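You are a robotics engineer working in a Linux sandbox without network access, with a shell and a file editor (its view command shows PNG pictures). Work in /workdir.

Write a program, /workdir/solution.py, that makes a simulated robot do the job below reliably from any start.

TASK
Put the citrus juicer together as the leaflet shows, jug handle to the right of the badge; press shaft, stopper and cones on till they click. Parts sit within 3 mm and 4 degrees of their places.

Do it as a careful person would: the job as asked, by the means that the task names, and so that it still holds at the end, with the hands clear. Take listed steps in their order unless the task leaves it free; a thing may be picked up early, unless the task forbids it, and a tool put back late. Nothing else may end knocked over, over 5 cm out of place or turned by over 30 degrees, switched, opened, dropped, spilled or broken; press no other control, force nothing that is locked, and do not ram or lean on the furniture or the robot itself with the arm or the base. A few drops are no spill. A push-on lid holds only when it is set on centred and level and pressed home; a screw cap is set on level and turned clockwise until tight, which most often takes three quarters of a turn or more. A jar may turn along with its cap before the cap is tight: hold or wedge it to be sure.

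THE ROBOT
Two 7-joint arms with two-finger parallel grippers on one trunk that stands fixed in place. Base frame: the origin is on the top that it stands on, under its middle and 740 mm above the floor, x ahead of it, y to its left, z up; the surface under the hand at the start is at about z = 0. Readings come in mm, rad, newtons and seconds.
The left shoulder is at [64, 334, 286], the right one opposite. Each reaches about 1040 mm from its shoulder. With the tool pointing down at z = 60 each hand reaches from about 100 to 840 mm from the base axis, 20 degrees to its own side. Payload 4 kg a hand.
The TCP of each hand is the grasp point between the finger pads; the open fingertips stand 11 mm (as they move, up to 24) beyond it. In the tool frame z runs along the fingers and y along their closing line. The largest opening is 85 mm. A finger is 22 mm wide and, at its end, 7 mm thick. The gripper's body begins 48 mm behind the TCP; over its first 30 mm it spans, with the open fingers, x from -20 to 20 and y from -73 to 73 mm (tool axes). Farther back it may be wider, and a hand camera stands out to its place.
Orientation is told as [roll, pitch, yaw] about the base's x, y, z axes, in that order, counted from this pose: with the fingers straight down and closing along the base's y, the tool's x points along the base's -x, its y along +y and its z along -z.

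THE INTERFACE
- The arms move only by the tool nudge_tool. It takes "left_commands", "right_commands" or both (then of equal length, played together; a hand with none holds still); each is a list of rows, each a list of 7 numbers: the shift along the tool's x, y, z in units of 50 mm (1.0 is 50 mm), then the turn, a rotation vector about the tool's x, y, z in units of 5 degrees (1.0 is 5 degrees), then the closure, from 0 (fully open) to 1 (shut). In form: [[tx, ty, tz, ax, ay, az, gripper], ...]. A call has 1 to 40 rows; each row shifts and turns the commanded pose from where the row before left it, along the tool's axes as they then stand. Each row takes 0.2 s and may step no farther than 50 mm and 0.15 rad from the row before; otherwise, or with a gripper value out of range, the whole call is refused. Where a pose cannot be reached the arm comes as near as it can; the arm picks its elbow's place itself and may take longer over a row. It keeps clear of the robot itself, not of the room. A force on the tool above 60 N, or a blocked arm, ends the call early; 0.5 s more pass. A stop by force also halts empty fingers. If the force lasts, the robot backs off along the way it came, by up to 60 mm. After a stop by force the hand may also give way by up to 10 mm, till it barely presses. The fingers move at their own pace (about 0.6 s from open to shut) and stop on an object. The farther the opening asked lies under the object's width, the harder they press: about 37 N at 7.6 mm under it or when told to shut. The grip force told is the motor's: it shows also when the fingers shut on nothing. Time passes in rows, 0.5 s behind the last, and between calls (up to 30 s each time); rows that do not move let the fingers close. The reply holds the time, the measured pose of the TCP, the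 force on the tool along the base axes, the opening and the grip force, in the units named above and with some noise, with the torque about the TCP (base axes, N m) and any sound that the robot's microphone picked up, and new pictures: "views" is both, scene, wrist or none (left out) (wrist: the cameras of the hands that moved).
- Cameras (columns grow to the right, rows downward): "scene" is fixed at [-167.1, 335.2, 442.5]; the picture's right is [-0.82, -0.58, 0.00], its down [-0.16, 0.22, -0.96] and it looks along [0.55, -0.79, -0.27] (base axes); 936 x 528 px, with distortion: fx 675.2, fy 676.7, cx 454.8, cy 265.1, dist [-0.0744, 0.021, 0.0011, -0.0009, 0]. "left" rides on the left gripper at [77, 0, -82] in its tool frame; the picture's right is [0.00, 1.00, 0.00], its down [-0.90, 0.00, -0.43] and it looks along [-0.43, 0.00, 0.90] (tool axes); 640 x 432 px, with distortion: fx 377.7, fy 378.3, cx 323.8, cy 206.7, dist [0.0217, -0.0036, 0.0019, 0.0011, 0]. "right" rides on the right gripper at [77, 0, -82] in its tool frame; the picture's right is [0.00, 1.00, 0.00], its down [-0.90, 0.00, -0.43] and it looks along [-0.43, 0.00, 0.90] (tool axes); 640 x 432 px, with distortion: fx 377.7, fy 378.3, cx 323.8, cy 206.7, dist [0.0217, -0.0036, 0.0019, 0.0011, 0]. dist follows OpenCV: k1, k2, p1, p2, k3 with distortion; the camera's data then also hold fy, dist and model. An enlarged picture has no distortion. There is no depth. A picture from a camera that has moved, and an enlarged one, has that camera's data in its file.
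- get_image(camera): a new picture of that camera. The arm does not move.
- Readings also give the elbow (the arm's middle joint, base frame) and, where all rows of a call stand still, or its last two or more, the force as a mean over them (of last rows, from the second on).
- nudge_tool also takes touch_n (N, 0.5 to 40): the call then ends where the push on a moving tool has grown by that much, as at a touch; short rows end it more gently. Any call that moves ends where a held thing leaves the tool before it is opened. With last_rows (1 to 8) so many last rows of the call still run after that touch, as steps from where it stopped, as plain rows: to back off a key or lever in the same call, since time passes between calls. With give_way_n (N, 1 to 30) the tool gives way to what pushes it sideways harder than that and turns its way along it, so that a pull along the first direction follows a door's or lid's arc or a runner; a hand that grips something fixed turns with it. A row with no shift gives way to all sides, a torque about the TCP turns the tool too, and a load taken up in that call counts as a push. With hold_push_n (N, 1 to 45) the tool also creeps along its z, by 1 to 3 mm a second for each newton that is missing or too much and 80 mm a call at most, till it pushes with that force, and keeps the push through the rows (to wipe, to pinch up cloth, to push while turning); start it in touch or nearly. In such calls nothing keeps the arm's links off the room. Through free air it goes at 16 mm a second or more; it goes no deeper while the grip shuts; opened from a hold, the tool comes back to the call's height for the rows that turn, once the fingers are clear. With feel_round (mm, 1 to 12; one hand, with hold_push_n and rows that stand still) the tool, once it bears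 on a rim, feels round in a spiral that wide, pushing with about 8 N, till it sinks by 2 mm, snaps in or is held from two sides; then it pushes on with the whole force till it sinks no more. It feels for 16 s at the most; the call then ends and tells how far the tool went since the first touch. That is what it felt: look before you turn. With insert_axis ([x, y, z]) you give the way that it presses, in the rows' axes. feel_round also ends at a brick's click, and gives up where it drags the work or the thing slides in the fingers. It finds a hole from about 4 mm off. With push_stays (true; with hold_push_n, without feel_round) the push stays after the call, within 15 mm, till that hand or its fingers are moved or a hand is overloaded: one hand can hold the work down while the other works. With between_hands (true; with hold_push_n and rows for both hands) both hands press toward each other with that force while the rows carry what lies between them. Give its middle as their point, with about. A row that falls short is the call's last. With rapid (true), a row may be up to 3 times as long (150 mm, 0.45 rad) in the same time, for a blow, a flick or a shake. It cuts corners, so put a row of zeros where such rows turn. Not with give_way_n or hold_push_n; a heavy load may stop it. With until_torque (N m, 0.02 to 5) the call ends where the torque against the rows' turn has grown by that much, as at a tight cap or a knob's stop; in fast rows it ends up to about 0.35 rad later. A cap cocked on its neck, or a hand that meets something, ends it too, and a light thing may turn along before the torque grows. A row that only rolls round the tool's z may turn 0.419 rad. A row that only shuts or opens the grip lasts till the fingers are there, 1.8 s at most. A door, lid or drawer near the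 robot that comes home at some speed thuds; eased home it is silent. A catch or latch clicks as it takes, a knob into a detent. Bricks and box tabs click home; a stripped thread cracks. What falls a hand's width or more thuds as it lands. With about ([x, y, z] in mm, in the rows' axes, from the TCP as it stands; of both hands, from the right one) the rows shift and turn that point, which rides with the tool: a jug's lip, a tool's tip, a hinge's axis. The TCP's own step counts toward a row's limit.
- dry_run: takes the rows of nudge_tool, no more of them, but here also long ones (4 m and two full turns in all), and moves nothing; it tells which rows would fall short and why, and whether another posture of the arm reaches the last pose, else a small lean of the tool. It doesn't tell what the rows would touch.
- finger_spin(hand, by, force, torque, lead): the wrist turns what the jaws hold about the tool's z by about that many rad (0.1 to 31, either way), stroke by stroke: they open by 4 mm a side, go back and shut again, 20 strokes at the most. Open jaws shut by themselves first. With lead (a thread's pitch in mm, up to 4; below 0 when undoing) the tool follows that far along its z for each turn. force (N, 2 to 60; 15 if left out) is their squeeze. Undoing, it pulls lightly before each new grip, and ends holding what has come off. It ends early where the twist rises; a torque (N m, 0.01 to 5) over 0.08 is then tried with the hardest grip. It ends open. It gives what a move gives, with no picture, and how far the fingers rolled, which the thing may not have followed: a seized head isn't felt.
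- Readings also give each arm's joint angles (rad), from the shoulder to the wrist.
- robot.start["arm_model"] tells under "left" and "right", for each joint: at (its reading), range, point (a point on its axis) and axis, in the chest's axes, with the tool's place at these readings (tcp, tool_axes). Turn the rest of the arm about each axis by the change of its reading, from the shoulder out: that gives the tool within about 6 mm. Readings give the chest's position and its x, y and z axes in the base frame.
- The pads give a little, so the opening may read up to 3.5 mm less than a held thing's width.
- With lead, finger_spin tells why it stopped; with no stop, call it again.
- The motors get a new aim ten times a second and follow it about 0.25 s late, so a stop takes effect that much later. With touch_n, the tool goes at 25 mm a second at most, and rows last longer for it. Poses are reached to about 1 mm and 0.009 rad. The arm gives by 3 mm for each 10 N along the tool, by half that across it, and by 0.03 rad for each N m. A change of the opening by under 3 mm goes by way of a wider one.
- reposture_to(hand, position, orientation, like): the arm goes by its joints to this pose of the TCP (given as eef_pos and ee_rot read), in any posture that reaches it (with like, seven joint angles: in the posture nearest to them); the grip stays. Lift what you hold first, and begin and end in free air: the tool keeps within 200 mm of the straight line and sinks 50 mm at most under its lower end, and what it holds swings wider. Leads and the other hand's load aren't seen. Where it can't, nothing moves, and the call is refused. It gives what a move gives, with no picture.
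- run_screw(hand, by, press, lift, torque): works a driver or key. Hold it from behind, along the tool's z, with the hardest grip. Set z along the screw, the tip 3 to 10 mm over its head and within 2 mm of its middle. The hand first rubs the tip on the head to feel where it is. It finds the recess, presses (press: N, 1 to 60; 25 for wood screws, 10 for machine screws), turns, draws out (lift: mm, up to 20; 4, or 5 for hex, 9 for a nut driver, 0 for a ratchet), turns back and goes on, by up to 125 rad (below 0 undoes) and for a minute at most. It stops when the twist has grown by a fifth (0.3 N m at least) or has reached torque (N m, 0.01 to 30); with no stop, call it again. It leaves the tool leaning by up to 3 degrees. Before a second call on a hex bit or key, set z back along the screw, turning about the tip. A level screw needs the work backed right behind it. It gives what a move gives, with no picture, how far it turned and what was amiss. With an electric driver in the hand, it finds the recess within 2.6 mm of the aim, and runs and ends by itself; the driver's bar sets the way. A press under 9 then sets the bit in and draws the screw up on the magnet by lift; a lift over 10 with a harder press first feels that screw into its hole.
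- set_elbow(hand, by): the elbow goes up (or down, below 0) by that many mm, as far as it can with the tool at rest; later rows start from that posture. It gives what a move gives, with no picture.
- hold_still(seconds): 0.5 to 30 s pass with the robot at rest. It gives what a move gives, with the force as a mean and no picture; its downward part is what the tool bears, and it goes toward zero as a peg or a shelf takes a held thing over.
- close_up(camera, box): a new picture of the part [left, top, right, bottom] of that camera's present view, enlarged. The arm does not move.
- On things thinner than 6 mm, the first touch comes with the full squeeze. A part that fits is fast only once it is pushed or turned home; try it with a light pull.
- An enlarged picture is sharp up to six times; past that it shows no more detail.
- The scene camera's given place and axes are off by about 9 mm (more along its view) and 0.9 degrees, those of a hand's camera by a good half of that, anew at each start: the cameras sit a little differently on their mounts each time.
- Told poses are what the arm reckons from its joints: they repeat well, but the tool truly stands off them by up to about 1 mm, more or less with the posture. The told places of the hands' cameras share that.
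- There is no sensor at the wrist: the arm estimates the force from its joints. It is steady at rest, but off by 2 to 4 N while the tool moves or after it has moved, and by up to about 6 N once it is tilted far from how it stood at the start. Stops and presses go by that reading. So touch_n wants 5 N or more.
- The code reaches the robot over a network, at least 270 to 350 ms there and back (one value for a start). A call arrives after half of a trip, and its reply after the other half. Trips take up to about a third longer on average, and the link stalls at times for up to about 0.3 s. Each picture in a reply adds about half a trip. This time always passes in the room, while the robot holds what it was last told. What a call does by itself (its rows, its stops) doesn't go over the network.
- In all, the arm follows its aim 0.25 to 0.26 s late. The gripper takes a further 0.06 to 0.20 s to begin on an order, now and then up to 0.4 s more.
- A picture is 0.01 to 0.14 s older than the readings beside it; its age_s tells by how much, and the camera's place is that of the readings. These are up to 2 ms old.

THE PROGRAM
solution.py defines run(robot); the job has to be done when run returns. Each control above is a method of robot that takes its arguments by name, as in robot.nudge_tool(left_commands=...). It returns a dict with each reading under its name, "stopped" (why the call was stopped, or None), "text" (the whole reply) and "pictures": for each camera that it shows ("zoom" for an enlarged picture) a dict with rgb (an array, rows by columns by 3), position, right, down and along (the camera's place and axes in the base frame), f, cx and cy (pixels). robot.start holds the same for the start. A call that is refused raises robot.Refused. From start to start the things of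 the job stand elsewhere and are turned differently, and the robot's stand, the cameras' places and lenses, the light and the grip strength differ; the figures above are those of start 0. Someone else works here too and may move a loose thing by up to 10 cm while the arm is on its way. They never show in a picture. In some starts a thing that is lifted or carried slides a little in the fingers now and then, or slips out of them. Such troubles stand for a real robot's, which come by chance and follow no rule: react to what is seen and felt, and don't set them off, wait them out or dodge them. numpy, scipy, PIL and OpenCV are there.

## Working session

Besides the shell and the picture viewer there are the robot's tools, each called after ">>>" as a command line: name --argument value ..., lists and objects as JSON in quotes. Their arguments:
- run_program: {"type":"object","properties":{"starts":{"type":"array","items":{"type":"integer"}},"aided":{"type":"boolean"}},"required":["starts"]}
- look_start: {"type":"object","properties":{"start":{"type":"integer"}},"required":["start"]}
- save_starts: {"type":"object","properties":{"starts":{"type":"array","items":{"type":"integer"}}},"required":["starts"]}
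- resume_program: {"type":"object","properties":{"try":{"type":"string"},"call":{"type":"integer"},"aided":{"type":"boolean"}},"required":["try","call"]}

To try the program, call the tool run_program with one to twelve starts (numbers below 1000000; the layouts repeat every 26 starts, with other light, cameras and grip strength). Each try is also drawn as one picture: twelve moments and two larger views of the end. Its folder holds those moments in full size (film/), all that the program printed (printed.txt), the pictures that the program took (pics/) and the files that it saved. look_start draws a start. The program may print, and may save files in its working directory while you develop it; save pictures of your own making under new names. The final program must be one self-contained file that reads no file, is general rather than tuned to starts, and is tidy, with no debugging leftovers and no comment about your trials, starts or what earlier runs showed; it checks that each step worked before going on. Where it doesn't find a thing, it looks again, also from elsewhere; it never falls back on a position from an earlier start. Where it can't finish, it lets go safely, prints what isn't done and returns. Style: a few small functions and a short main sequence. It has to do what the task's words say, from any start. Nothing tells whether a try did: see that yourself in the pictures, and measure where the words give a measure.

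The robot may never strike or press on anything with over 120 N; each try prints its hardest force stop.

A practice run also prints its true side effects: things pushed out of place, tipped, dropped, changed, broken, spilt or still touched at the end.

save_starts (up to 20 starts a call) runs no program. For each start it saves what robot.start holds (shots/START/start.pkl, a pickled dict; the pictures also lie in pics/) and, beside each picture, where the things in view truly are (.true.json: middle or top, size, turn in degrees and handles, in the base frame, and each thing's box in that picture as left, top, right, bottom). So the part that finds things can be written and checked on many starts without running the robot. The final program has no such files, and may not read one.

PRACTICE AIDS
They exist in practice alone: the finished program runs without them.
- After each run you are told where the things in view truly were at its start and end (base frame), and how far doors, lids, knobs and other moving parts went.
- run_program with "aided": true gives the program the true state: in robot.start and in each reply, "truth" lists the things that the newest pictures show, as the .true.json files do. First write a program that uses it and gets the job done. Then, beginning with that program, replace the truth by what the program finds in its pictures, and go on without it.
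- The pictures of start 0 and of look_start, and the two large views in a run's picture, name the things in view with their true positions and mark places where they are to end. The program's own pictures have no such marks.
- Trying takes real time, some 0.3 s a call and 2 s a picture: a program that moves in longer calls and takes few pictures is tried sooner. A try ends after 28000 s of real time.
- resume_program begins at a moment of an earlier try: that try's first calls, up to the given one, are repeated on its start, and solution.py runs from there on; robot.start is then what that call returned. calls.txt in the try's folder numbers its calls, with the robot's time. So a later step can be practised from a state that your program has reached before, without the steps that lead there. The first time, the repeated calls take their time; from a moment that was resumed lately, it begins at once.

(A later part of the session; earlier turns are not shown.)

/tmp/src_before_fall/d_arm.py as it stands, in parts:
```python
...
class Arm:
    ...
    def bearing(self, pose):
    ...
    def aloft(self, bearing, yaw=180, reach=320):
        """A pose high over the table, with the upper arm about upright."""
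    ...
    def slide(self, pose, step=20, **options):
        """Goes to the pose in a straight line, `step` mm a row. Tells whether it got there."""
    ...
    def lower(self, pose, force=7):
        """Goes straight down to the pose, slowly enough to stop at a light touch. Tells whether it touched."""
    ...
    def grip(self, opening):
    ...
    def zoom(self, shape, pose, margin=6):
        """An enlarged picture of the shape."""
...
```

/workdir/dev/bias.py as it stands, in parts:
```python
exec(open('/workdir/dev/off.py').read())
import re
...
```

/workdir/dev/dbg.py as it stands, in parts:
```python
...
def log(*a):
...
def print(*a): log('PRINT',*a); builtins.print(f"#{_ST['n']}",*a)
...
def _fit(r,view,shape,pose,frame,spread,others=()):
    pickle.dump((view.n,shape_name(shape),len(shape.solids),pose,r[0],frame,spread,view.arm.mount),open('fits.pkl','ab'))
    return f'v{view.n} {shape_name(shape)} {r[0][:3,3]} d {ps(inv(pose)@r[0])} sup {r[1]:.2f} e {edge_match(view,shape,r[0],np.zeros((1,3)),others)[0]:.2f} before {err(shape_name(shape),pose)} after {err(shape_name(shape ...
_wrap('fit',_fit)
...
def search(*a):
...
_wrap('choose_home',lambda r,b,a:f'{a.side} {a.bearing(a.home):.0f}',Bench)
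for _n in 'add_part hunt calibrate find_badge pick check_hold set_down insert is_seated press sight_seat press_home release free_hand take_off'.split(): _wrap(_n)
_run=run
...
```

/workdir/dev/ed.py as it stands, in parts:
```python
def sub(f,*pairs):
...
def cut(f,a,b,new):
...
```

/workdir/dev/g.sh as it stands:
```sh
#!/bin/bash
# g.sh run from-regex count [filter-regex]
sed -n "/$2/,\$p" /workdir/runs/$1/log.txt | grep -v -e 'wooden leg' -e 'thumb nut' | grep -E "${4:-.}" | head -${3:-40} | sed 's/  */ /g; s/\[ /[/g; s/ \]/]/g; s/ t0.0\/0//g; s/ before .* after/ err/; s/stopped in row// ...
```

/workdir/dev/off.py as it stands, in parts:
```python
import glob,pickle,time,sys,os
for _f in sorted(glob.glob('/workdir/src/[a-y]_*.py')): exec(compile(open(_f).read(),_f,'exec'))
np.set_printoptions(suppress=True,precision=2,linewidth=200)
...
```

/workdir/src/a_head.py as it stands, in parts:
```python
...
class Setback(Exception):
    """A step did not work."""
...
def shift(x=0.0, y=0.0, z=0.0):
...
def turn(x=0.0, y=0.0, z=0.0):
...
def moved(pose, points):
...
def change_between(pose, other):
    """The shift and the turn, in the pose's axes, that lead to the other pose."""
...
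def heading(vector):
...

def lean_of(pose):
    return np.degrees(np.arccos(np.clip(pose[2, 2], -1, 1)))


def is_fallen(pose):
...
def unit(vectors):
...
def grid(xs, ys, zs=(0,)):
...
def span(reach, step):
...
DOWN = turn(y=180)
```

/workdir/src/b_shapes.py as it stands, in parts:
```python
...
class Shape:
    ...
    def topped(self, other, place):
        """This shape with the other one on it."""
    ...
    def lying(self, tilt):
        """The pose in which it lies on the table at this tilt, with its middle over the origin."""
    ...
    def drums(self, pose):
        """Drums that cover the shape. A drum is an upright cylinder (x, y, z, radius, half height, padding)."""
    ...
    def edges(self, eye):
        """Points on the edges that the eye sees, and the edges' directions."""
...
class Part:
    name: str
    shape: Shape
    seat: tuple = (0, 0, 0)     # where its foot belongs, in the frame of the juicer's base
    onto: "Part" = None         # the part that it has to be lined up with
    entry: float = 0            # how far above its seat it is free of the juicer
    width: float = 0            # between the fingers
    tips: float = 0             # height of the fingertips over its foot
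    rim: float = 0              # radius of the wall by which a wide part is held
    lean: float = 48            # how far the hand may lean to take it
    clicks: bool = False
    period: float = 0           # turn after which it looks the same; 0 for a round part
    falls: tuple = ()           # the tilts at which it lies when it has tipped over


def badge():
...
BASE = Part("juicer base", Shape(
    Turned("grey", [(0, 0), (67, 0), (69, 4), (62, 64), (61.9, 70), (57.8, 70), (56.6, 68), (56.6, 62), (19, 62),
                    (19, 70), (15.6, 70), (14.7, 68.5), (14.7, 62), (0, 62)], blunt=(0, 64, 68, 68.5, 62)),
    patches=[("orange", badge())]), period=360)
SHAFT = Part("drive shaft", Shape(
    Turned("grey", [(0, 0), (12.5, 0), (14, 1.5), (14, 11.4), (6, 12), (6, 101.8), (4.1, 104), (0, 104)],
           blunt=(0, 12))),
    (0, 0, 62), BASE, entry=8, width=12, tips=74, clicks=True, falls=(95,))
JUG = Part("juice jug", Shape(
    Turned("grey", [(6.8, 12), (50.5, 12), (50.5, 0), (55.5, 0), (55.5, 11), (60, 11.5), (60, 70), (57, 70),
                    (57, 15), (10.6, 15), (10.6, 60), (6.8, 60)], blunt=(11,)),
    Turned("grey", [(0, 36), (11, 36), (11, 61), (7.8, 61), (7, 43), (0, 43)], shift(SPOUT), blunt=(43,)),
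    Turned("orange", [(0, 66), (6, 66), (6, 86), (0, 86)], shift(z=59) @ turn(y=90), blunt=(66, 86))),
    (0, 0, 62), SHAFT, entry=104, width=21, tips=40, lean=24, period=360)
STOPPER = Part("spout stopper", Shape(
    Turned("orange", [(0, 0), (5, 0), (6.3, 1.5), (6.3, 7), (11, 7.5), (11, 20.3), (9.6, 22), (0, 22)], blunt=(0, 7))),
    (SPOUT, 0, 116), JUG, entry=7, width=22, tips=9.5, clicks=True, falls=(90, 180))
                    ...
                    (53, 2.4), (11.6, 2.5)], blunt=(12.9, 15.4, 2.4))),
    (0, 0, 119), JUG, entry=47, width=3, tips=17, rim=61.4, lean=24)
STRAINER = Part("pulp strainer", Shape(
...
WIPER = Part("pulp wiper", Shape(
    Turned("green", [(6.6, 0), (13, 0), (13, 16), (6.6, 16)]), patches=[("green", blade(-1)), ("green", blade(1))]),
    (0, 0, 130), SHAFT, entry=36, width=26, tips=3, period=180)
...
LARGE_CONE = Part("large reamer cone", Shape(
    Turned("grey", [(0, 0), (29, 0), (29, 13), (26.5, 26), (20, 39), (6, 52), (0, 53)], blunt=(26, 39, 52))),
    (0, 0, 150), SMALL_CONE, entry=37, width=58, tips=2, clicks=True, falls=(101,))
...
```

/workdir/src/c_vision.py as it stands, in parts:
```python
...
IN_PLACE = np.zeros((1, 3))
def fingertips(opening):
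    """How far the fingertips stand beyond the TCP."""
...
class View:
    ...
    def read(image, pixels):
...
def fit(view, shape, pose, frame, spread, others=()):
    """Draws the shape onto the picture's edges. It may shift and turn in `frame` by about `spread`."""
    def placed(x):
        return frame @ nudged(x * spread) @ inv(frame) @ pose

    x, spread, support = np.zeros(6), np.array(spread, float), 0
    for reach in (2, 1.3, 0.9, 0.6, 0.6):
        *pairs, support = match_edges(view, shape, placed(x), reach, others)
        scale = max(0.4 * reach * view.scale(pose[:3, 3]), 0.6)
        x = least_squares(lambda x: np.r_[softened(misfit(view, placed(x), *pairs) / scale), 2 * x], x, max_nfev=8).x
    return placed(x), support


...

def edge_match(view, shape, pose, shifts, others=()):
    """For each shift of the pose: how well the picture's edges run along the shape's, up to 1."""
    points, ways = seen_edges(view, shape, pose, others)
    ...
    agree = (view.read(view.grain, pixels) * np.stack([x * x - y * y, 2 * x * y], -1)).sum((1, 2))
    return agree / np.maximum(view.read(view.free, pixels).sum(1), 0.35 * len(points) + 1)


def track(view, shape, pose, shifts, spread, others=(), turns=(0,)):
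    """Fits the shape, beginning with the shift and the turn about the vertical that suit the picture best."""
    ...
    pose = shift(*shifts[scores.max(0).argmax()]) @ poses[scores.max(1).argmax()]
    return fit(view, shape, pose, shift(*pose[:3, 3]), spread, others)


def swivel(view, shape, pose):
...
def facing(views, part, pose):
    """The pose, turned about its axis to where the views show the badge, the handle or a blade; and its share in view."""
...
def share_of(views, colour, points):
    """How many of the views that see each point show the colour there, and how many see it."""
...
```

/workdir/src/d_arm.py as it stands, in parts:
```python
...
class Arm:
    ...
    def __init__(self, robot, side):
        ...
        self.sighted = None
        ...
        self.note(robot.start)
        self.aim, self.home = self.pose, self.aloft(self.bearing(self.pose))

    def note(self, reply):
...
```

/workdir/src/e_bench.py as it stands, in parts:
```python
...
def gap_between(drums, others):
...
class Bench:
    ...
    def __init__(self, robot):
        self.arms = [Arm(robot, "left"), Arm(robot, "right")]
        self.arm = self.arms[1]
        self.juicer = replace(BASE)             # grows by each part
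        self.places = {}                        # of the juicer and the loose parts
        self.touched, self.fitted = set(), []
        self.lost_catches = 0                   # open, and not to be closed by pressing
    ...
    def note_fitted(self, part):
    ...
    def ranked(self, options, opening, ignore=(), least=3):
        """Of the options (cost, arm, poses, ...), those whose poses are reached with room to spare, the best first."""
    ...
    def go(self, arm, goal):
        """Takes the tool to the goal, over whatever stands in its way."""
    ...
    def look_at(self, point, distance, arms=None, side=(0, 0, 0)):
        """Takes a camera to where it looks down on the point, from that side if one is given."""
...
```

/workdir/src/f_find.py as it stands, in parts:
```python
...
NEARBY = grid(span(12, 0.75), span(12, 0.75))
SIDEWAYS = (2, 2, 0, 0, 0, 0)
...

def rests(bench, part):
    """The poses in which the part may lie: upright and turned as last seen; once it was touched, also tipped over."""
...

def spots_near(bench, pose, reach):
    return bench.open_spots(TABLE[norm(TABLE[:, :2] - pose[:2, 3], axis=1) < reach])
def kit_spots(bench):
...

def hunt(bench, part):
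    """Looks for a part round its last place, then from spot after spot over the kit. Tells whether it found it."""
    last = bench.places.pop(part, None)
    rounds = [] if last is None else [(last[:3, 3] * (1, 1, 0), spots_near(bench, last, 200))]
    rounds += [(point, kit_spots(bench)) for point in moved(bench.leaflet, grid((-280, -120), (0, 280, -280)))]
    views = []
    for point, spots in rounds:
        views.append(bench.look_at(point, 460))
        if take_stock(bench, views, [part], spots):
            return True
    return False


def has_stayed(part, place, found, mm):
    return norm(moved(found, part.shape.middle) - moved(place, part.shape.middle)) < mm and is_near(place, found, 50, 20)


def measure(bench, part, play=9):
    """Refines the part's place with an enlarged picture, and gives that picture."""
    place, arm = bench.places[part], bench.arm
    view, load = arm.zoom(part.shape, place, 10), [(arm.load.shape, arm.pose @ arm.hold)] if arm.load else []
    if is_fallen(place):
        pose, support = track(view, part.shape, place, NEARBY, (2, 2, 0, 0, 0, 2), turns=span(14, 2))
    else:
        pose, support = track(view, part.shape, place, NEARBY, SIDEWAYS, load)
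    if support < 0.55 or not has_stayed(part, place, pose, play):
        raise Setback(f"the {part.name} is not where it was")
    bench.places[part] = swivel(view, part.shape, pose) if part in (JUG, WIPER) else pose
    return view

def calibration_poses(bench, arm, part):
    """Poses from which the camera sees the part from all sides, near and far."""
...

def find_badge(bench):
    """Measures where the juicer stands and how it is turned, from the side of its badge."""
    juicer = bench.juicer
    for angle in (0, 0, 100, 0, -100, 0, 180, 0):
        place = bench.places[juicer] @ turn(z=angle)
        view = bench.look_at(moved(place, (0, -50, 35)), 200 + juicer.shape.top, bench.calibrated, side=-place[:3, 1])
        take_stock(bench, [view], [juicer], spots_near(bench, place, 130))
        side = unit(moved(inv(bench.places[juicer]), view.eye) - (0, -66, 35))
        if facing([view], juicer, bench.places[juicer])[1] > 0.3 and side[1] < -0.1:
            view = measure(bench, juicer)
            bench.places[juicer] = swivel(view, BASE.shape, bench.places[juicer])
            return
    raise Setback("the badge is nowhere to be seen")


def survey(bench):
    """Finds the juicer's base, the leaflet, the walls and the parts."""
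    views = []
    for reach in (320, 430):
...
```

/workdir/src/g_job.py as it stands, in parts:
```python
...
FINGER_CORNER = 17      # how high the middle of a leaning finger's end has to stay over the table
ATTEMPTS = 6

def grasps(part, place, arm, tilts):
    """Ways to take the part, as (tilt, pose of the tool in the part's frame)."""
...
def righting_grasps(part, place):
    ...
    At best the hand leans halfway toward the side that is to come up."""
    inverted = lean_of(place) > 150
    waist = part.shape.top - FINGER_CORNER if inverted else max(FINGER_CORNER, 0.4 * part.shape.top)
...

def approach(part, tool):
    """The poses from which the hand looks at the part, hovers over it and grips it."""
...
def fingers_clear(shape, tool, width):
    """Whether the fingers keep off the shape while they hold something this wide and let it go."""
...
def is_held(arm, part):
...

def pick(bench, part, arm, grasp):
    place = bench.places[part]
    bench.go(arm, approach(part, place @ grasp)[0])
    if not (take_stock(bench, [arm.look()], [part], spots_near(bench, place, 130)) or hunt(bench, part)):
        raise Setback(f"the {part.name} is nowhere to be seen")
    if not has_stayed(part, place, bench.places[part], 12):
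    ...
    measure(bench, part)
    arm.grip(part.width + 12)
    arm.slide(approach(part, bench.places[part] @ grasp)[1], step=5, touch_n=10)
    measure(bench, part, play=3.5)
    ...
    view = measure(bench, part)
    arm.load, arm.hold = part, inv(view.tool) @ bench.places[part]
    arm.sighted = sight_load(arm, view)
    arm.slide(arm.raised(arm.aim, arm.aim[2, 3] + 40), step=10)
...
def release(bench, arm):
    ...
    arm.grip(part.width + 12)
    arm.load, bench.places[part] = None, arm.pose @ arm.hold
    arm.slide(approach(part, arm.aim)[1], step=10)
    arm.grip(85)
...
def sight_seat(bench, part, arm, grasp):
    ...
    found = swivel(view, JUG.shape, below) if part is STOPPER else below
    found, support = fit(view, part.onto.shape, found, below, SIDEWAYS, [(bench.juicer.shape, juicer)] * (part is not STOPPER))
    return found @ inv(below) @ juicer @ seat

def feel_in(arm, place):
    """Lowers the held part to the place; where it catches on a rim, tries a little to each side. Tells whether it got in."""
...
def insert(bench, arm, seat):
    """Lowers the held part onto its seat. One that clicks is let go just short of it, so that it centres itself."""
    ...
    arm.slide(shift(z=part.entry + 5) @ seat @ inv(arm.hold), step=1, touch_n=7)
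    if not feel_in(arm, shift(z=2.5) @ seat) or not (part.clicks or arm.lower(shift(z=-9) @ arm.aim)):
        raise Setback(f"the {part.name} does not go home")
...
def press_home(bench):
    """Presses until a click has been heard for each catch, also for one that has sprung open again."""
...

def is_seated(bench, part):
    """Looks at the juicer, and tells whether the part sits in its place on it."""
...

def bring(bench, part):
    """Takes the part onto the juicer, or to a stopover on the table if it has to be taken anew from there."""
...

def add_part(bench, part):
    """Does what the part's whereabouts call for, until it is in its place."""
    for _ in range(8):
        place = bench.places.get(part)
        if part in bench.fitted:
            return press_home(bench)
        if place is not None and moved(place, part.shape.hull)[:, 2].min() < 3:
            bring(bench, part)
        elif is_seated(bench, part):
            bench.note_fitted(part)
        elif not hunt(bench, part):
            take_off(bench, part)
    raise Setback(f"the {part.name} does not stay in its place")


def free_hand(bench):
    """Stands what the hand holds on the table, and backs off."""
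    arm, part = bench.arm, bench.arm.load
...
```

```bash
cd /workdir && for r in 047_start32 048_start37 047_start31; do grep -B7 "PRINT Setback: the .* is not where" runs/$r/log.txt | grep -E "fit|take_stock|TRUTH|PRINT" | sed -E 's/  */ /g; s/\[ /[/g; s/ d \[.*sup/ sup/; s/t0.0\/0//g' | cut -c1-165 | head -11; echo; done; python - <<'E'
import re,glob,collections
A=collections.defaultdict(list)
for f in glob.glob('/workdir/runs/04[78]_*/log.txt'):
    for m in re.finditer(r'> pick ([a-z ]+) (?:left|right)\n(.*?)(?=> )',open(f).read(),re.S):
        x=re.search(r'fit v\d+ .*? sup ([\d.]+) e ([-\d.]+)',m.group(2))
        if x: A[m.group(1)].append(round(float(x.group(1))*float(x.group(2)),2))
for k,v in A.items(): print(k,sorted(v)[:5])
E
```

```text
 take_stock v126 True stopper [0. -0.5 0. ]  [(0.84, 0, 525, -740)] (0.1s)
 fit v128 spout stopper [525.9 -740.7 0. ] sup 0.99 e 0.67 before [0.8 -0.5 0. ]  after [0.9 -0.7 0. ]  (0.0s)
 TRUTH moved spout stopper [525.0, -740.0, 11.0] 143.0 -> [467.0, -737.0, 11.0] 140.0 0
 fit v131 spout stopper [533.8 -735.9 0. ] sup 0.56 e 0.00 before [67.1 1.6 0. ]  after [66.8 1.1 0. ]  (0.0s)
 PRINT Setback: the spout stopper is not where it was
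 fit v143 juicer base [317.2 -366.1 0. ] sup 0.92 e 0.70 before [0.9 0.9 0. ] y-0.1  after [1.2 0.9 0. ] y-0.1  (0.2s)
 fit v144 juice jug [317.1 -365.9 62. ] sup 0.99 e 0.27 before [0.6 1.2 0. ] y0.6  after [0.4 1.4 0. ] y0.1  (0.1s)
 fit v144 juice jug [317.1 -365.9 62. ] sup 0.99 e 0.27 before [0.4 1.4 0. ] y0.1  after [0.4 1.4 0. ] y0.1  (0.1s)
 take_stock v146 True stopper [1. -0.5 0. ]  [(0.77, 0, 468, -737), (0.57, 180, 468, -734), (0.38, 90, 468, -737), (0.38, 90, 468, -739)] (0.3s)
 PRINT Setback: the spout stopper is not where it was
 fit v210 juicer base [316.9 -367. 0. ] sup 0.90 e 0.77 before [1.2 -0.1 0. ] y-0.3  after [0.9 0. 0. ] y-0.3  (0.2s)

 take_stock v146 True stopper [-1. 1.5 0. ]  [(0.89, 0, 462, -383)] (0.1s)
 fit v148 spout stopper [462.9 -385.8 0. ] sup 0.99 e 0.83 before [-0.2 -0.8 0. ]  after [-0.1 -0.8 0. ]  (0.0s)
 TRUTH moved spout stopper [463.0, -385.0, 11.0] 68.0 -> [510.0, -307.0, 11.0] 69.0 0
 fit v151 spout stopper [471.2 -381.5 0. ] sup 0.03 e 0.01 before [-38.1 -74.3 0. ]  after [-38.8 -74.5 0. ]  (0.0s)
 PRINT Setback: the spout stopper is not where it was
 fit v159 juicer base [310.2 -162.3 0. ] sup 0.80 e 0.67 before [1. 1.2 0. ] y-0.0  after [1.2 1.7 0. ] y-0.0  (0.2s)
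 fit v160 juice jug [310.5 -162.7 62. ] sup 0.95 e 0.41 before [0.2 1. 0. ] y-0.8  after [0.6 0.6 0. ] y-0.4  (0.1s)
 fit v160 juice jug [310.5 -162.7 62. ] sup 0.95 e 0.41 before [0.6 0.6 0. ] y-0.4  after [0.6 0.6 0. ] y-0.4  (0.1s)
 take_stock v162 True stopper [0. 1.5 0. ]  [(0.83, 0, 510, -305), (0.64, 180, 510, -302), (0.45, 90, 510, -307), (0.43, 90, 510, -308)] (0.3s)
 PRINT Setback: the spout stopper is not where it was

 fit v98 juice jug [156.1 -953.6 0. ] sup 0.85 e 0.68 before [-0. -0.2 0. ] y1.9  after [0.1 -0.3 0. ] y1.9  (0.1s)
 fit v98 juice jug [156.1 -953.6 0. ] sup 0.97 e 0.78 before [0.3 -0.2 0. ] y-0.3  after [0.3 -0.2 0. ] y-0.3  (0.1s)
 TRUTH moved juice jug [154.0, -948.0, 35.0] 109.0 -> [106.0, -895.0, 35.0] 108.0 0
 fit v101 juice jug [149.2 -958.9 0. ] sup 0.18 e 0.10 before [40.8 -58.5 0. ] y0.7  after [41.4 -58.5 0. ] y0.7  (0.1s)
 PRINT Setback: the juice jug is not where it was
 take_stock v112 False jug [48.3 -53.2 0. ] y0.7  [(0.36, 0, 111, -902), (0.05, 0, 133, -976), (0.02, 0, 84, -935), (0.0, 0, 135, -836)] (0.2s)
 take_stock v114 True jug [0.1 -2.1 0. ] y1.8  [(0.72, 0, 108, -902), (0.24, 0, 361, -908), (0.05, 0, 63, -898), (0.03, 0, 111, -970)] (0.2s)
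 PRINT Setback: the juice jug is not where it was
 fit v157 juicer base [268.4 -689.2 0. ] sup 0.95 e 0.87 before [0.2 -0.3 0. ] y0.3  after [0.4 -0.2 0. ] y0.3  (0.1s)
 fit v158 drive shaft [268.3 -689.2 62. ] sup 0.94 e 0.85 before [0.4 -0.2 0. ]  after [0.3 -0.2 0. ]  (0.1s)
 take_stock v160 True jug [-0.3 0.3 -0. ] y-1.8  [(0.64, 0, 102, -908), (0.04, 0, 123, -863), (0.04, 0, 97, -964), (0.01, 0, 142, -943)] (0.2s)

drive shaft [0.72, 0.72, 0.75, 0.75, 0.76]
juice jug [0.54, 0.55, 0.56, 0.57, 0.57]
spout stopper [0.66, 0.74, 0.74, 0.8, 0.82]
fine juice sieve [0.69, 0.8, 0.83, 0.83, 0.84]
pulp strainer [0.58, 0.77, 0.82, 0.84, 0.85]
pulp wiper [0.58, 0.6, 0.61, 0.64, 0.68]
small reamer cone [0.7, 0.75, 0.76, 0.76, 0.77]
large reamer cone [0.66, 0.7, 0.7, 0.71, 0.73]
dust cover [0.71, 0.71, 0.73, 0.74, 0.74]
```

```bash
cd /workdir && rm -rf /tmp/src_048 && cp -r src /tmp/src_048 && python - <<'E'
import re,glob
A=[]
for f in glob.glob('/workdir/runs/04[78]_*/log.txt'):
    L=open(f).read(); L=L[L.find('> find_badge'):]
    for x in re.finditer(r'fit v(\d+) juicer base .*? sup ([\d.]+) e ([-\d.]+)',L): A.append((round(float(x.group(2))*float(x.group(3)),2),f[-10:-8],x.group(1)))
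print(sorted(A)[:8])
E
python - <<'E'
import sys; sys.path.insert(0,'/workdir/dev')
from ed import *
S='/workdir/src/'
sub(S+'b_shapes.py',
 ("(0, 0, 119), JUG, entry=47","(0, 0, 119), SHAFT, entry=47"),
 ("clicks=True, falls=(95,))","clicks=True, falls=(95, 80, 66, 110))"),
 ("# the tilts at which it lies when it has tipped over","# the tilts at which it may lie when it has tipped over, the usual one first"))
sub(S+'c_vision.py',
 ('''"""Draws the shape onto the picture's edges. It may shift and turn in `frame` by about `spread`."""''',
  '''"""Draws the shape onto the picture's edges; it may shift and turn in `frame` by about `spread`.
    Gives its pose, and how well the picture agrees, up to 1."""'''),
 ("    return placed(x), support\n","    return placed(x), support * edge_match(view, shape, placed(x), IN_PLACE, others)[0]\n"),
 ("    return fit(view, shape, pose, shift(*pose[:3, 3]), spread, others)","    return fit(view, shape, pose, shift(*moved(pose, shape.middle)) @ turn(z=yaw_of(pose)), spread, others)"))
sub(S+'a_head.py',
 ("def lean_of(pose):","def yaw_of(pose):\n    return heading(pose[:, 1]) - 90\n\n\ndef lean_of(pose):"))
sub(S+'d_arm.py',
 ("        self.aim, self.home = self.pose, self.aloft(self.bearing(self.pose))\n","        self.aim = self.home = self.pose\n"))
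sub(S+'e_bench.py',
 ("        self.arm = self.arms[1]\n","""        self.arm = self.arms[1]
        for arm, other in self.arms, self.arms[::-1]:       # toward the other hand is away from the walls
            arm.home = arm.aloft(arm.bearing(shift(*80 * unit((other.pose - arm.pose)[:3, 3])) @ arm.pose))
"""))
cut(S+'f_find.py',"def rests(bench, part):","def spots_near",'''def candidates(views, part, rests, spots):
    """Where among the spots the views may show the part in one of these poses: (score, part, pose), the best first."""
    wood, seen = share_of(views, "wood", spots + (0, 0, 8))
    return sorted(((score, part, pose) for rest in rests
                   for pose, score in search(views, part.shape.core, rest, spots[seen - wood > 0.5])), key=lambda find: -find[0])


def is_vacant(part, pose, places):
    return all(gap_between(part.shape.core.drums(pose), other.shape.drums(place)) > -10
               for other, place in places.items() if other is not part)


def take_stock(bench, views, parts, spots):
    """Notes where among the spots the views show these parts standing. The clearest finds claim their places first."""
    finds = [find for part in parts for find in candidates(views, part, [turn(z=yaw_of(bench.places.get(part, shift())))], spots)]
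    taken = {part: pose for part, pose in bench.places.items() if part not in parts}
    for score, part, pose in sorted(finds, key=lambda find: -find[0]):
        if score > 0.42 and part not in taken and is_vacant(part, pose, taken):
            turned, shown = facing(views, part, pose) if part.period else (pose, 0)
            taken[part] = bench.places[part] = turned if shown > 0.15 else pose
    return all(part in taken for part in parts)


def rests(part, tilts):
    """The part upright, and tipped over to all sides."""
    return [shift()] + [turn(z=yaw) @ part.shape.lying(tilt) for tilt in tilts for yaw in range(0, 360, 15 if tilt < 180 else 360)]


def settle(view, part, place, shifts, others=()):
    """Fits a part that rests on the table."""
    if not is_fallen(place):
        return track(view, part.shape, place, shifts, SIDEWAYS, others)
    return track(view, part.shape, place, shifts, (2, 2, 0, 0, 2 * (part is SHAFT), 3), others, span(9, 1.5 if part is SHAFT else 4.5))


def examine(bench, part, guess):
    """Looks closely how the part rests near the guessed pose. Gives its pose, and how well the picture agrees."""
    middle = shift(*moved(guess, part.shape.middle))
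    view = bench.look_at(middle[:3, 3], 240)
    finds = candidates([view], part, rests(part, part.falls), spots_near(bench, middle, 25))
    view = bench.arm.zoom(part.shape, guess, 25)
    return max((settle(view, part, pose, NEARBY / 3) for _, _, pose in finds[:26]), key=lambda found: found[1], default=(guess, 0))


def find_dropped(bench, views, part, spots):
    """Notes where among the spots, and how, a part lies that may have tipped over."""
    guesses = [pose for score, _, pose in candidates(views, part, rests(part, part.falls[:1]), spots)
               if score > 0.15 and is_vacant(part, pose, bench.places)]
    for _ in range(3):
        if guesses:
            pose, agreement = examine(bench, part, guesses[0])
            if agreement > 0.45:
                bench.places[part] = pose
                return True
            guesses = [guess for guess in guesses if apart(part, guess, guesses[0]) > 30]
    return False


''')
cut(S+'f_find.py',"def hunt(bench, part):","def calibration_poses",'''def hunt(bench, part):
    """Looks for a part round its last place, then from spot after spot over the kit. Tells whether it found it."""
    last, views = bench.places.get(part), []
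    rounds = [] if last is None else [(last[:3, 3] * (1, 1, 0), spots_near(bench, last, 200))]
    rounds += [(point, kit_spots(bench)) for point in moved(bench.leaflet, grid((-280, -120), (0, 280, -280)))]
    for point, spots in rounds:
        views.append(bench.look_at(point, 460))
        if find_dropped(bench, views[-1:], part, spots) if part.falls and part in bench.touched else take_stock(bench, views, [part], spots):
            return True
    return False


def apart(part, pose, other):
    return norm(moved(pose, part.shape.middle) - moved(other, part.shape.middle))


def measure(bench, part, play=9, least=0.2):
    """Refines the part's place with an enlarged picture, and gives that picture."""
    place, arm = bench.places[part], bench.arm
    view, load = arm.zoom(part.shape, place, 12), [(arm.load.shape, arm.pose @ arm.hold)] if arm.load else []
    pose, agreement = settle(view, part, place, NEARBY, load)
    if agreement < least or apart(part, place, pose) > play:
        raise Setback(f"the {part.name} is not where it was")
    bench.places[part] = swivel(view, part.shape, pose) if part in (JUG, WIPER) else pose
    return view


''')
cut(S+'f_find.py',"def find_badge","def survey",'''def find_badge(bench):
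    """Measures where the juicer stands and how it is turned, from the side of its badge."""
    juicer = bench.juicer
    hunt(bench, juicer)
    for angle in (0, 0, 100, 0, -100, 0, 180, 0):
        place = bench.places[juicer] @ turn(z=angle)
        view = bench.look_at(moved(place, (0, -50, 35)), 200 + juicer.shape.top, bench.calibrated, side=-place[:3, 1])
        turned, shown = facing([view], juicer, bench.places[juicer])
        if shown > 0.15:
            bench.places[juicer] = turned
        if shown > 0.3 and unit(moved(inv(turned), view.eye) - (0, -66, 35))[1] < -0.1:
            view = measure(bench, juicer, least=0.35)
            bench.places[juicer] = swivel(view, BASE.shape, bench.places[juicer])
            return
    raise Setback("the badge is nowhere to be seen")


''')
G=S+'g_job.py'
sub(G,("ATTEMPTS = 6","SAG = 0.6               # how far the foot of a part that is held by its rim swings toward the fingers\nATTEMPTS = 6"))
cut(G,"    inverted = lean_of(place) > 150","def approach",'''    inverted, top = lean_of(place) > 150, part.shape.top
    waists = [top - FINGER_CORNER] if inverted else (42, 66, 90) if part is SHAFT else [max(FINGER_CORNER, 0.4 * top)]
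    for waist, spin, lean, yaw in product(waists, range(0, 360, 30 if inverted else 360), range(36, 130, 6), (0, 180)):
        lift = max(FINGER_CORNER - moved(place, (0, 0, waist))[2], 0)
        yield abs(lean - 48), (turn(z=spin) @ shift(-lift, 0, waist) @ turn(y=-lean - 90 * inverted)
                               @ turn(z=yaw) @ DOWN @ shift(z=11 - fingertips(part.width)))


''')
cut(G,"def pick(bench","    arm.grip(part.width + 12)\n    arm.slide(approach(part, bench.places",'''def pick(bench, part, arm, grasp):
    bench.go(arm, approach(part, bench.places[part] @ grasp)[0])
    bench.touched.add(part)
    measure(bench, part, play=13, least=0.35)
''')
sub(G,("inv(view.tool) @ bench.places[part]\n","shift(y=SAG * bool(part.rim)) @ inv(view.tool) @ bench.places[part]\n"),
 ("    found, support = fit(view, part.onto.shape, found, below, SIDEWAYS, [(bench.juicer.shape, juicer)] * (part is not STOPPER))\n",
  "    found = fit(view, part.onto.shape, found, below, SIDEWAYS, [(bench.juicer.shape, juicer)] * (part is not STOPPER))[0]\n"))
E
grep -n "inverted" -A3 /tmp/src_048/g_job.py | head -12
```

```text
[(0.14, '26', '152'), (0.29, '33', '404'), (0.33, '27', '151'), (0.33, '37', '189'), (0.34, '37', '475'), (0.34, '37', '619'), (0.35, '40', '329'), (0.36, '28', '168')]
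20:    inverted = lean_of(place) > 150
21:    waist = part.shape.top - FINGER_CORNER if inverted else max(FINGER_CORNER, 0.4 * part.shape.top)
22-    lift = max(FINGER_CORNER - moved(part.shape.lying(part.falls[0]), (0, 0, waist))[2], 0)
23:    for spin, lean, yaw in product(range(0, 360, 30 if inverted else 360), range(36, 130, 6), (0, 180)):
24:        yield abs(lean - 48), (turn(z=spin) @ shift(-lift, 0, waist) @ turn(y=-lean - 90 * inverted)
25-                               @ turn(z=yaw) @ DOWN @ shift(z=11 - fingertips(part.width)))
26-
27-
```

```bash
cd /workdir && python - <<'E'
import sys; sys.path.insert(0,'/workdir/dev')
from ed import *
S='/workdir/src/'; G=S+'g_job.py'
sub(S+'c_vision.py',
 ("def edge_match(view, shape, pose, shifts, others=()):\n    \"\"\"For each shift of the pose: how well the picture's edges run along the shape's, up to 1.\"\"\"",
  "def edge_match(view, shape, pose, shifts, others=(), due=0.7):\n    \"\"\"For each shift of the pose: how well the picture's edges run along the shape's, up to 1 if the due share is in view.\"\"\""),
 ("0.35 * len(points) + 1)","due * len(points) / 2 + 1)"),
 ("IN_PLACE, others)[0]\n","IN_PLACE, others, due=0.2)[0]\n"))
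sub(G,("        lift = max(FINGER_CORNER - moved(place, (0, 0, waist))[2], 0)\n",
       "        lift = max(FINGER_CORNER - moved(part.shape.lying(90) if inverted else place, (0, 0, waist))[2], 0)\n"))
cut(G,"def is_seated","def bring",'''def inspect(bench, part):
    """Looks at the juicer. Gives the part's shift and turn from its seat, or None if it is not seen there."""
    place, seat = bench.places[bench.juicer], bench.seat(part)
    whole, others = bench.juicer.shape.topped(part.shape, shift(*part.seat)), [(bench.juicer.shape, place)]
    bench.look_at(moved(place, (*part.seat[:2], whole.top)), 200, bench.calibrated)
    view = bench.arm.zoom(whole, place, 10)
    found = swivel(view, part.shape, seat) if part.period else seat
    found, agreement = fit(view, part.shape, found, seat, (2, 2, 1.5, 0.7, 0.7, 0), others)
    return change_between(seat, found) if agreement > 0.52 else None


def is_seated(bench, part):
    offset = inspect(bench, part)
    return offset is not None and (np.abs(offset) < (3, 3, 5, 3, 3, 2.5)).all()


def seize(bench, part):
    """Grips the part on the juicer."""
    place = bench.seat(part)
    options = [(0, arm, approach(part, place @ grasp), grasp) for arm in bench.calibrated for _, grasp in grasps(part, place, arm, [0])
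               if fingers_clear(bench.juicer.shape, shift(*part.seat) @ grasp, part.width + 1)]
    for _, arm, (_, above, around), grasp in bench.ranked(options, 85, [bench.juicer, part])[:1]:
        bench.go(arm, shift(z=min(part.entry, 50)) @ above)
        arm.grip(part.width + 14)
        arm.lower(around)
        arm.grip(0)
        if is_held(arm, part):
            arm.load, arm.hold, arm.sighted = part, inv(grasp), inv(grasp)
            return arm
    raise Setback(f"the fingers do not find the {part.name} on the juicer")


def true_up_jug(bench):
    """Turns the jug back if it has turned while its stopper went in."""
    for _ in range(3):
        offset, seat = inspect(bench, JUG), bench.seat(JUG)
        if offset is None or abs(offset[5]) < 1.3:
            return
        arm = seize(bench, JUG)
        arm.slide(seat @ turn(z=-offset[5]) @ inv(seat) @ arm.aim)
        release(bench, arm)


''')
cut(G,"def add_part","def free_hand",'''def add_part(bench, part):
    """Does what the part's whereabouts call for, until it is in its place."""
    for _ in range(8):
        on_table = part in bench.places and moved(bench.places[part], part.shape.hull)[:, 2].min() < 3
        if part in bench.fitted:
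            return secure(bench)
        if not on_table and is_seated(bench, part):
            bench.note_fitted(part)
        elif on_table and part not in bench.touched or hunt(bench, part):
            bring(bench, part)
        else:
            seize(bench, part)
            free_hand(bench)
    raise Setback(f"the {part.name} does not stay in its place")


''')
sub(G,("def bring(bench, part):",'''def secure(bench):
    press_home(bench)
    if bench.fitted[-1] is STOPPER:
        true_up_jug(bench)
        press_home(bench)


def bring(bench, part):'''),
("    arm.load, bench.places[part] = None, arm.pose @ arm.hold\n","    arm.load = None\n    if part not in bench.fitted:\n        bench.places[part] = arm.pose @ arm.hold\n"),
("    if not feel_in(arm, shift(z=2.5) @ seat) or","    if not feel_in(arm, shift(z=part.short) @ seat) or"))
sub(S+'b_shapes.py',("    width: float = 0 ","    short: float = 2.5          # how far above its seat it is guided well enough to be let go\n    width: float = 0 "))
sub('/workdir/dev/dbg.py',("release free_hand take_off","release free_hand seize true_up_jug examine"),("sup {r[1]:.2f} e {edge_match(view,shape,r[0],np.zeros((1,3)),others)[0]:.2f}","agr {r[1]:.2f}"))
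E
cat > dev/cone.py <<'E'
import os
_ins=insert
def insert(bench,arm,seat):
    if arm.load is not LARGE_CONE: return _ins(bench,arm,seat)
    rng=np.random.default_rng(); a=rng.uniform(0,360); LARGE_CONE.short=12
    print('offset dir',round(a))
    _ins(bench,arm,shift(*moved(turn(z=a),(1.5,0,0)))@seat)
E
cat > dev/few.py <<'E'
_add=add_part
def add_part(bench,part):
    if part in ONLY: _add(bench,part)
E
(cat dev/dbg.py dev/cone.py dev/few.py; echo "ONLY=(SHAFT,SMALL_CONE,LARGE_CONE)") > /tmp/x.py; dev/mk.sh /tmp/x.py
```

```text
(no output)
```

>>> run_program --starts '[35,37,28,26]' --aided true

```text
start 35: the program ran to its end; ended at 533 s after 263 calls; force stops 0; side effects: none; picture: runs/050_start35/film.png
truly, at the start (base frame, mm): juicer base middle [279.0, -189.0, 35.0], turned -46.0 degrees; juice jug middle [317.0, -447.0, 35.0], turned -126.0 degrees; fine juice sieve middle [126.0, -92.0, 14.0], turned -71.0 degrees; pulp strainer middle [214.0, 60.0, 17.0], turned -37.0 degrees; pulp wiper middle [342.0, -40.0, 8.0], turned 70.0 degrees; dust cover middle [463.0, -251.0, 37.0], turned -63.0 degrees; drive shaft middle [227.0, 223.0, 52.0], turned 140.0 degrees; spout stopper middle [424.0, -89.0, 11.0], turned -130.0 degrees; small reamer cone middle [98.0, 173.0, 20.0], turned 0.0 degrees; large reamer cone middle [580.0, -478.0, 27.0], turned -30.0 degrees; juicer leaflet middle [452.0, 85.0, 133.0], turned -45.0 degrees
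truly, at the end (base frame, mm): juicer base middle [279.0, -189.0, 35.0], turned -46.0 degrees; juice jug middle [317.0, -447.0, 35.0], turned -126.0 degrees; fine juice sieve middle [126.0, -92.0, 14.0], turned -71.0 degrees; pulp strainer middle [214.0, 60.0, 17.0], turned -37.0 degrees; pulp wiper middle [342.0, -40.0, 8.0], turned 70.0 degrees; dust cover middle [463.0, -251.0, 37.0], turned -63.0 degrees; drive shaft middle [279.0, -189.0, 114.0], turned 93.0 degrees; spout stopper middle [424.0, -89.0, 11.0], turned -130.0 degrees; small reamer cone middle [279.0, -189.0, 167.0], turned -47.0 degrees; large reamer cone middle [580.0, -478.0, 27.0], turned -30.0 degrees; juicer leaflet middle [452.0, 85.0, 133.0], turned -45.0 degrees
#190 ['heard: pop'] large reamer cone
#190 Setback: the fingers do not find the large reamer cone on the juicer
#211 Setback: the juicer base is not where it was
#223 Setback: the juicer base is not where it was
#235 Setback: the juicer base is not where it was
#247 Setback: the juicer base is not where it was
#259 Setback: the juicer base is not where it was
#259 Giving up: too many setbacks. Not done: large reamer cone, dust cover
#263 BAD ['jug 263.6 -80 0', 'stopper 234.2 0 0']

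start 37: the program ran to its end; ended at 356 s after 187 calls; force stops 0; side effects: none; picture: runs/050_start37/film.png
truly, at the start (base frame, mm): juicer base middle [309.0, -164.0, 35.0], turned -89.0 degrees; juice jug middle [322.0, -566.0, 35.0], turned -7.0 degrees; fine juice sieve middle [181.0, 12.0, 14.0], turned 52.0 degrees; pulp strainer middle [442.0, 56.0, 17.0], turned -108.0 degrees; pulp wiper middle [488.0, -214.0, 8.0], turned 107.0 degrees; dust cover middle [305.0, -391.0, 37.0], turned 151.0 degrees; drive shaft middle [330.0, 115.0, 52.0], turned 8.0 degrees; spout stopper middle [463.0, -385.0, 11.0], turned 68.0 degrees; small reamer cone middle [406.0, 195.0, 20.0], turned 41.0 degrees; large reamer cone middle [560.0, -489.0, 27.0], turned 9.0 degrees; juicer leaflet middle [630.0, -175.0, 133.0], turned -90.0 degrees; press spindle middle [325.0, 335.0, 31.0], turned -90.0 degrees; spindle holder middle [325.0, 335.0, 15.0], turned -90.0 degrees; wooden leg middle [300.0, 420.0, 30.0], turned -90.0 degrees
truly, at the end (base frame, mm): juicer base middle [309.0, -164.0, 35.0], turned -89.0 degrees; juice jug middle [322.0, -566.0, 35.0], turned -7.0 degrees; fine juice sieve middle [181.0, 12.0, 14.0], turned 52.0 degrees; pulp strainer middle [442.0, 56.0, 17.0], turned -108.0 degrees; pulp wiper middle [488.0, -214.0, 8.0], turned 107.0 degrees; dust cover middle [305.0, -391.0, 37.0], turned 151.0 degrees; drive shaft middle [309.0, -164.0, 114.0], turned 72.0 degrees; spout stopper middle [463.0, -385.0, 11.0], turned 68.0 degrees; small reamer cone middle [309.0, -164.0, 167.0], turned 88.0 degrees; large reamer cone middle [309.0, -164.0, 177.0], turned 23.0 degrees; wooden leg middle [300.0, 540.0, 30.0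], turned -90.0 degrees; wooden leg middle [300.0, 480.0, 30.0], turned -90.0 degrees; pasta press base middle [320.0, 670.0, 48.0], turned -90.0 degrees
#151 offset dir 250
#187 BAD ['jug 401.3 82 0', 'stopper 355.5 0 0']

start 28: the program ran to its end; ended at 634 s after 236 calls; force stops 0; side effects: none; picture: runs/050_start28/film.png
truly, at the start (base frame, mm): juicer base middle [214.0, -204.0, 35.0], turned -50.0 degrees; juice jug middle [325.0, -415.0, 35.0], turned 178.0 degrees; fine juice sieve middle [131.0, -60.0, 14.0], turned -45.0 degrees; pulp strainer middle [204.0, 211.0, 17.0], turned -142.0 degrees; pulp wiper middle [372.0, -70.0, 8.0], turned 25.0 degrees; dust cover middle [492.0, -241.0, 37.0], turned 72.0 degrees; drive shaft middle [331.0, -161.0, 52.0], turned -154.0 degrees; spout stopper middle [513.0, -389.0, 11.0], turned 175.0 degrees; small reamer cone middle [120.0, 89.0, 20.0], turned -135.0 degrees; large reamer cone middle [633.0, -334.0, 27.0], turned -46.0 degrees; juicer leaflet middle [487.0, 49.0, 133.0], turned -45.0 degrees
truly, at the end (base frame, mm): juicer base middle [172.0, -240.0, 35.0], turned -49.0 degrees; juice jug middle [325.0, -415.0, 35.0], turned 178.0 degrees; fine juice sieve middle [131.0, -60.0, 14.0], turned -45.0 degrees; pulp strainer middle [204.0, 211.0, 17.0], turned -142.0 degrees; pulp wiper middle [372.0, -70.0, 8.0], turned 25.0 degrees; dust cover middle [492.0, -241.0, 37.0], turned 72.0 degrees; drive shaft middle [331.0, -161.0, 52.0], turned -154.0 degrees; spout stopper middle [513.0, -389.0, 11.0], turned 175.0 degrees; small reamer cone middle [120.0, 89.0, 20.0], turned -135.0 degrees; large reamer cone middle [633.0, -334.0, 27.0], turned -46.0 degrees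; juicer leaflet middle [487.0, 49.0, 133.0], turned -45.0 degrees
#37 Setback: the camera's pictures do not agree
#82 Setback: the badge is nowhere to be seen
#112 Setback: the badge is nowhere to be seen
#142 Setback: the badge is nowhere to be seen
#172 Setback: the badge is nowhere to be seen
#202 Setback: the badge is nowhere to be seen
#232 Setback: the badge is nowhere to be seen
#232 Giving up: too many setbacks. Not done: drive shaft, juice jug, spout stopper, fine juice sieve, pulp strainer, pulp wiper, small reamer cone, large reamer cone, dust cover
#236 BAD ['shaft 188.1 0 0', 'jug 235.1 -133 0']

start 26: the program ran to its end; ended at 392 s after 196 calls; force stops 0; side effects: none; picture: runs/050_start26/film.png
truly, at the start (base frame, mm): juicer base middle [315.0, -660.0, 35.0], turned -90.0 degrees; juice jug middle [255.0, -877.0, 35.0], turned -50.0 degrees; fine juice sieve middle [231.0, -473.0, 14.0], turned -3.0 degrees; pulp strainer middle [436.0, -329.0, 17.0], turned 73.0 degrees; pulp wiper middle [449.0, -641.0, 8.0], turned 110.0 degrees; dust cover middle [453.0, -896.0, 37.0], turned -97.0 degrees; drive shaft middle [368.0, -469.0, 52.0], turned 125.0 degrees; spout stopper middle [488.0, -1059.0, 11.0], turned -55.0 degrees; small reamer cone middle [280.0, -324.0, 20.0], turned 166.0 degrees; large reamer cone middle [343.0, -1061.0, 27.0], turned 62.0 degrees; press spindle middle [325.0, -165.0, 31.0], turned -90.0 degrees; three-armed plate middle [427.0, -15.0, 9.0], turned -90.0 degrees; wooden leg middle [300.0, -80.0, 30.0], turned -90.0 degrees; wooden leg middle [300.0, -20.0, 30.0], turned -90.0 degrees; spindle holder middle [325.0, -165.0, 15.0], turned -90.0 degrees; wooden leg middle [300.0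, 40.0, 30.0], turned -90.0 degrees
truly, at the end (base frame, mm): juicer base middle [315.0, -660.0, 35.0], turned -90.0 degrees; juice jug middle [255.0, -877.0, 35.0], turned -50.0 degrees; fine juice sieve middle [231.0, -473.0, 14.0], turned -3.0 degrees; pulp strainer middle [436.0, -329.0, 17.0], turned 73.0 degrees; pulp wiper middle [449.0, -641.0, 8.0], turned 110.0 degrees; dust cover middle [453.0, -896.0, 37.0], turned -97.0 degrees; drive shaft middle [315.0, -660.0, 114.0], turned 49.0 degrees; spout stopper middle [488.0, -1059.0, 11.0], turned -55.0 degrees; small reamer cone middle [315.0, -660.0, 167.0], turned 91.0 degrees; large reamer cone middle [315.0, -660.0, 177.0], turned 76.0 degrees
#158 offset dir 304
#196 BAD ['jug 228.2 40 0', 'stopper 519.6 0 0']
```

```bash
cd /workdir && W=200 dev/g.sh 050_start35 'note_table' 26 'take_stock|> hunt|PRINT|add_part' | grep -v -E "True (shaft|jug|stopper|sieve|strainer|wiper|cover)" ; W=200 dev/g.sh 050_start35 'fingers do not find' 7 'take_stock|fit|facing'; echo; W=170 dev/g.sh 050_start28 'find_badge' 14 'take_stock|facing|#'
```

```text
 take_stock v20 False shaft [-5. -3.5 0.] | jug [6.1 -3.6 0.] y-7.5 | stopper [3.5 -0.5 0.] | sieve [6. 4. -0.5] | strainer [3.5 -5.5 -0.1] | wiper [-9. 6. 0.] y-21.6 | cone [-3.5 -6. -0.2] | cone Non
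 take_stock v20 True base [1.5 3.5 0.] y46.0 [(0.88, 0, 280, -185)] (0.7s)
 take_stock v20 True cone [-3.5 -6. -0.2] [(0.74, 0, 94, 167), (0.63, 0, 102, 173)] (0.1s)
 > hunt juicer base
 take_stock v37 True base [-1.5 0.5 0.] y46.0 [(0.93, 0, 277, -188), (0.24, 0, 456, -256), (0.21, 0, 145, -97), (0.17, 0, 306, -397)] (0.2s)
 > hunt large reamer cone
 take_stock v42 False cone None [(0.23, 0, -1, 98), (0.19, 0, 166, -110), (0.19, 0, 160, -67), (0.09, 0, 18, -470)] (0.1s)
 take_stock v44 False cone None [(0.19, 0, 166, -110), (0.16, 0, 108, -58), (0.15, 0, -15, -428), (0.09, 0, 18, -470)] (0.2s)
 take_stock v46 False cone None [(0.19, 0, 166, -110), (0.16, 0, 108, -58), (0.13, 0, -15, -428), (0.08, 0, 322, -223)] (0.2s)
 take_stock v48 False cone None [(0.21, 0, 166, -110), (0.17, 0, 160, -67), (0.17, 0, 108, -58), (0.08, 0, 18, -470)] (0.3s)
 take_stock v52 False cone None [(0.21, 0, 142, -59), (0.18, 0, 108, -58), (0.15, 0, 226, 233), (0.08, 0, 18, -470)] (0.3s)
 take_stock v56 False cone None [(0.21, 0, 142, -59), (0.18, 0, 108, -58), (0.15, 0, 226, 233), (0.12, 0, 321, -223)] (0.3s)
 > add_part drive shaft
 > add_part small reamer cone
 > add_part large reamer cone
 > hunt large reamer cone
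 take_stock v169 False cone None [(0.26, 0, 321, -410), (0.25, 0, 163, -115), (0.17, 0, 0, -262), (0.16, 0, -97, 92)] (0.2s)
 take_stock v171 False cone None [(0.26, 0, 321, -410), (0.15, 0, 550, -116), (0.15, 0, 115, -55), (0.12, 0, 387, -404)] (0.2s)
 take_stock v173 False cone None [(0.14, 0, 115, -55), (0.11, 0, 345, -383), (0.11, 0, -153, -298), (0.09, 0, 363, -433)] (0.2s)
 facing -46.5 0.54 T ([279.0, -189.0, 35.0], -46.0, 0, [0.0, 70.0]) (0.2s)
 take_stock v195 True base [3. 2. 0.] y-0.5 [(0.75, 0, 282, -187), (0.14, 0, 153, -122), (0.11, 0, 408, -271), (0.11, 0, 231, 5)] (0.5s)
 facing -44.4 0.71 T ([279.0, -189.0, 35.0], -46.0, 0, [0.0, 70.0]) (0.3s)
 fit v198 juicer base [282.1 -192.8 0.] d [-0.5 0.8 0.] [0. 0. 0.] agr 0.67 err [3.1 -3.8 0.] y1.6 (0.1s)
 fit v198 juicer base [282. -192.8 0.] d [-0.1 -0.1 0.] [0. 0. -0.2] agr 0.71 err [3. -3.8 0.] y-0.9 (0.1s)
 fit v201 large reamer cone [282.1 -193.6 149.8] d [0.7 -0.5 -0.2] [0. -0.2 0.] agr 0.29 err [-298. 284.4 148.8] t0.2/0 (0.1s)
 take_stock v203 False cone None [(0.19, 0, 421, -250), (0.15, 0, -147, -313), (0.13, 0, 537, -103), (0.11, 0, 499, -248)] (0.1s)

 #57 t168 rep l [179.7, -174.5, 355.2] [0.2 -0.3 -99.1] F [-1.8, 1.7, -1.6] w 85.3 0.0 
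 facing -60.0 0.00 T ([172.0, -240.0, 35.0], -49.0, 0, [0.0, 70.0]) (0.2s)
 take_stock v58 True base [0.5 0.5 0.] y-9.5 [(0.87, 0, 172, -239), (0.16, 0, 126, -89), (0.14, 0, 321, -374), (0.05, 0, 16, -389)] (0.4s)
 #59 t171 rep l [161.8, -101.6, 355.7] [0.2 -0.3 -99.2] F [1.0, 0.3, -0.2] w 85.3 0.1 
 #60 t185 rep l [78.2, -132.1, 196.4] [-0.1 -20.3 -43.1] F [2.1, -1.2, 0.0] w 85.3 0.1 
 #61 t187 rep l [81.7, -220.5, 196.5] [0.1 -20.1 -43.2] F [-1.6, 1.5, -0.5] w 85.3 0.0 
 facing -48.4 0.31 T ([172.0, -240.0, 35.0], -49.0, 0, [0.0, 70.0]) (0.2s)
 #63 t190 rep l [77.8, -132.5, 197.3] [-0.1 -20.3 -43.2] F [-0.9, -2.9, -1.1] w 85.3 0.1 
 #64 t193 rep l [163.4, -150.9, 200.4] [0. 20.1 17.4] F [-0.9, 1.9, -1.1] w 85.3 0.0 
 #65 t195 rep l [186.2, -256.8, 201.0] [-0.1 20. 16.8] F [-1.4, 3.1, -2.1] w 85.3 0.1 
 facing 19.1 0.00 T ([172.0, -240.0, 35.0], -49.0, 0, [0.0, 70.0]) (0.2s)
 #67 t204 rep l [243.1, -279.7, 154.3] [0.2 -20. 163.9] F [0.0, 1.6, 1.4] w 85.3 0.0 
 facing -49.9 0.00 T ([172.0, -240.0, 35.0], -49.0, 0, [0.0, 70.0]) (0.2s)
 #69 t207 rep l [225.8, -220.9, 300.4] [0.3 -19.9 164.3] F [-0.9, -0.8, -3.5] w 85.3 0.2 
```

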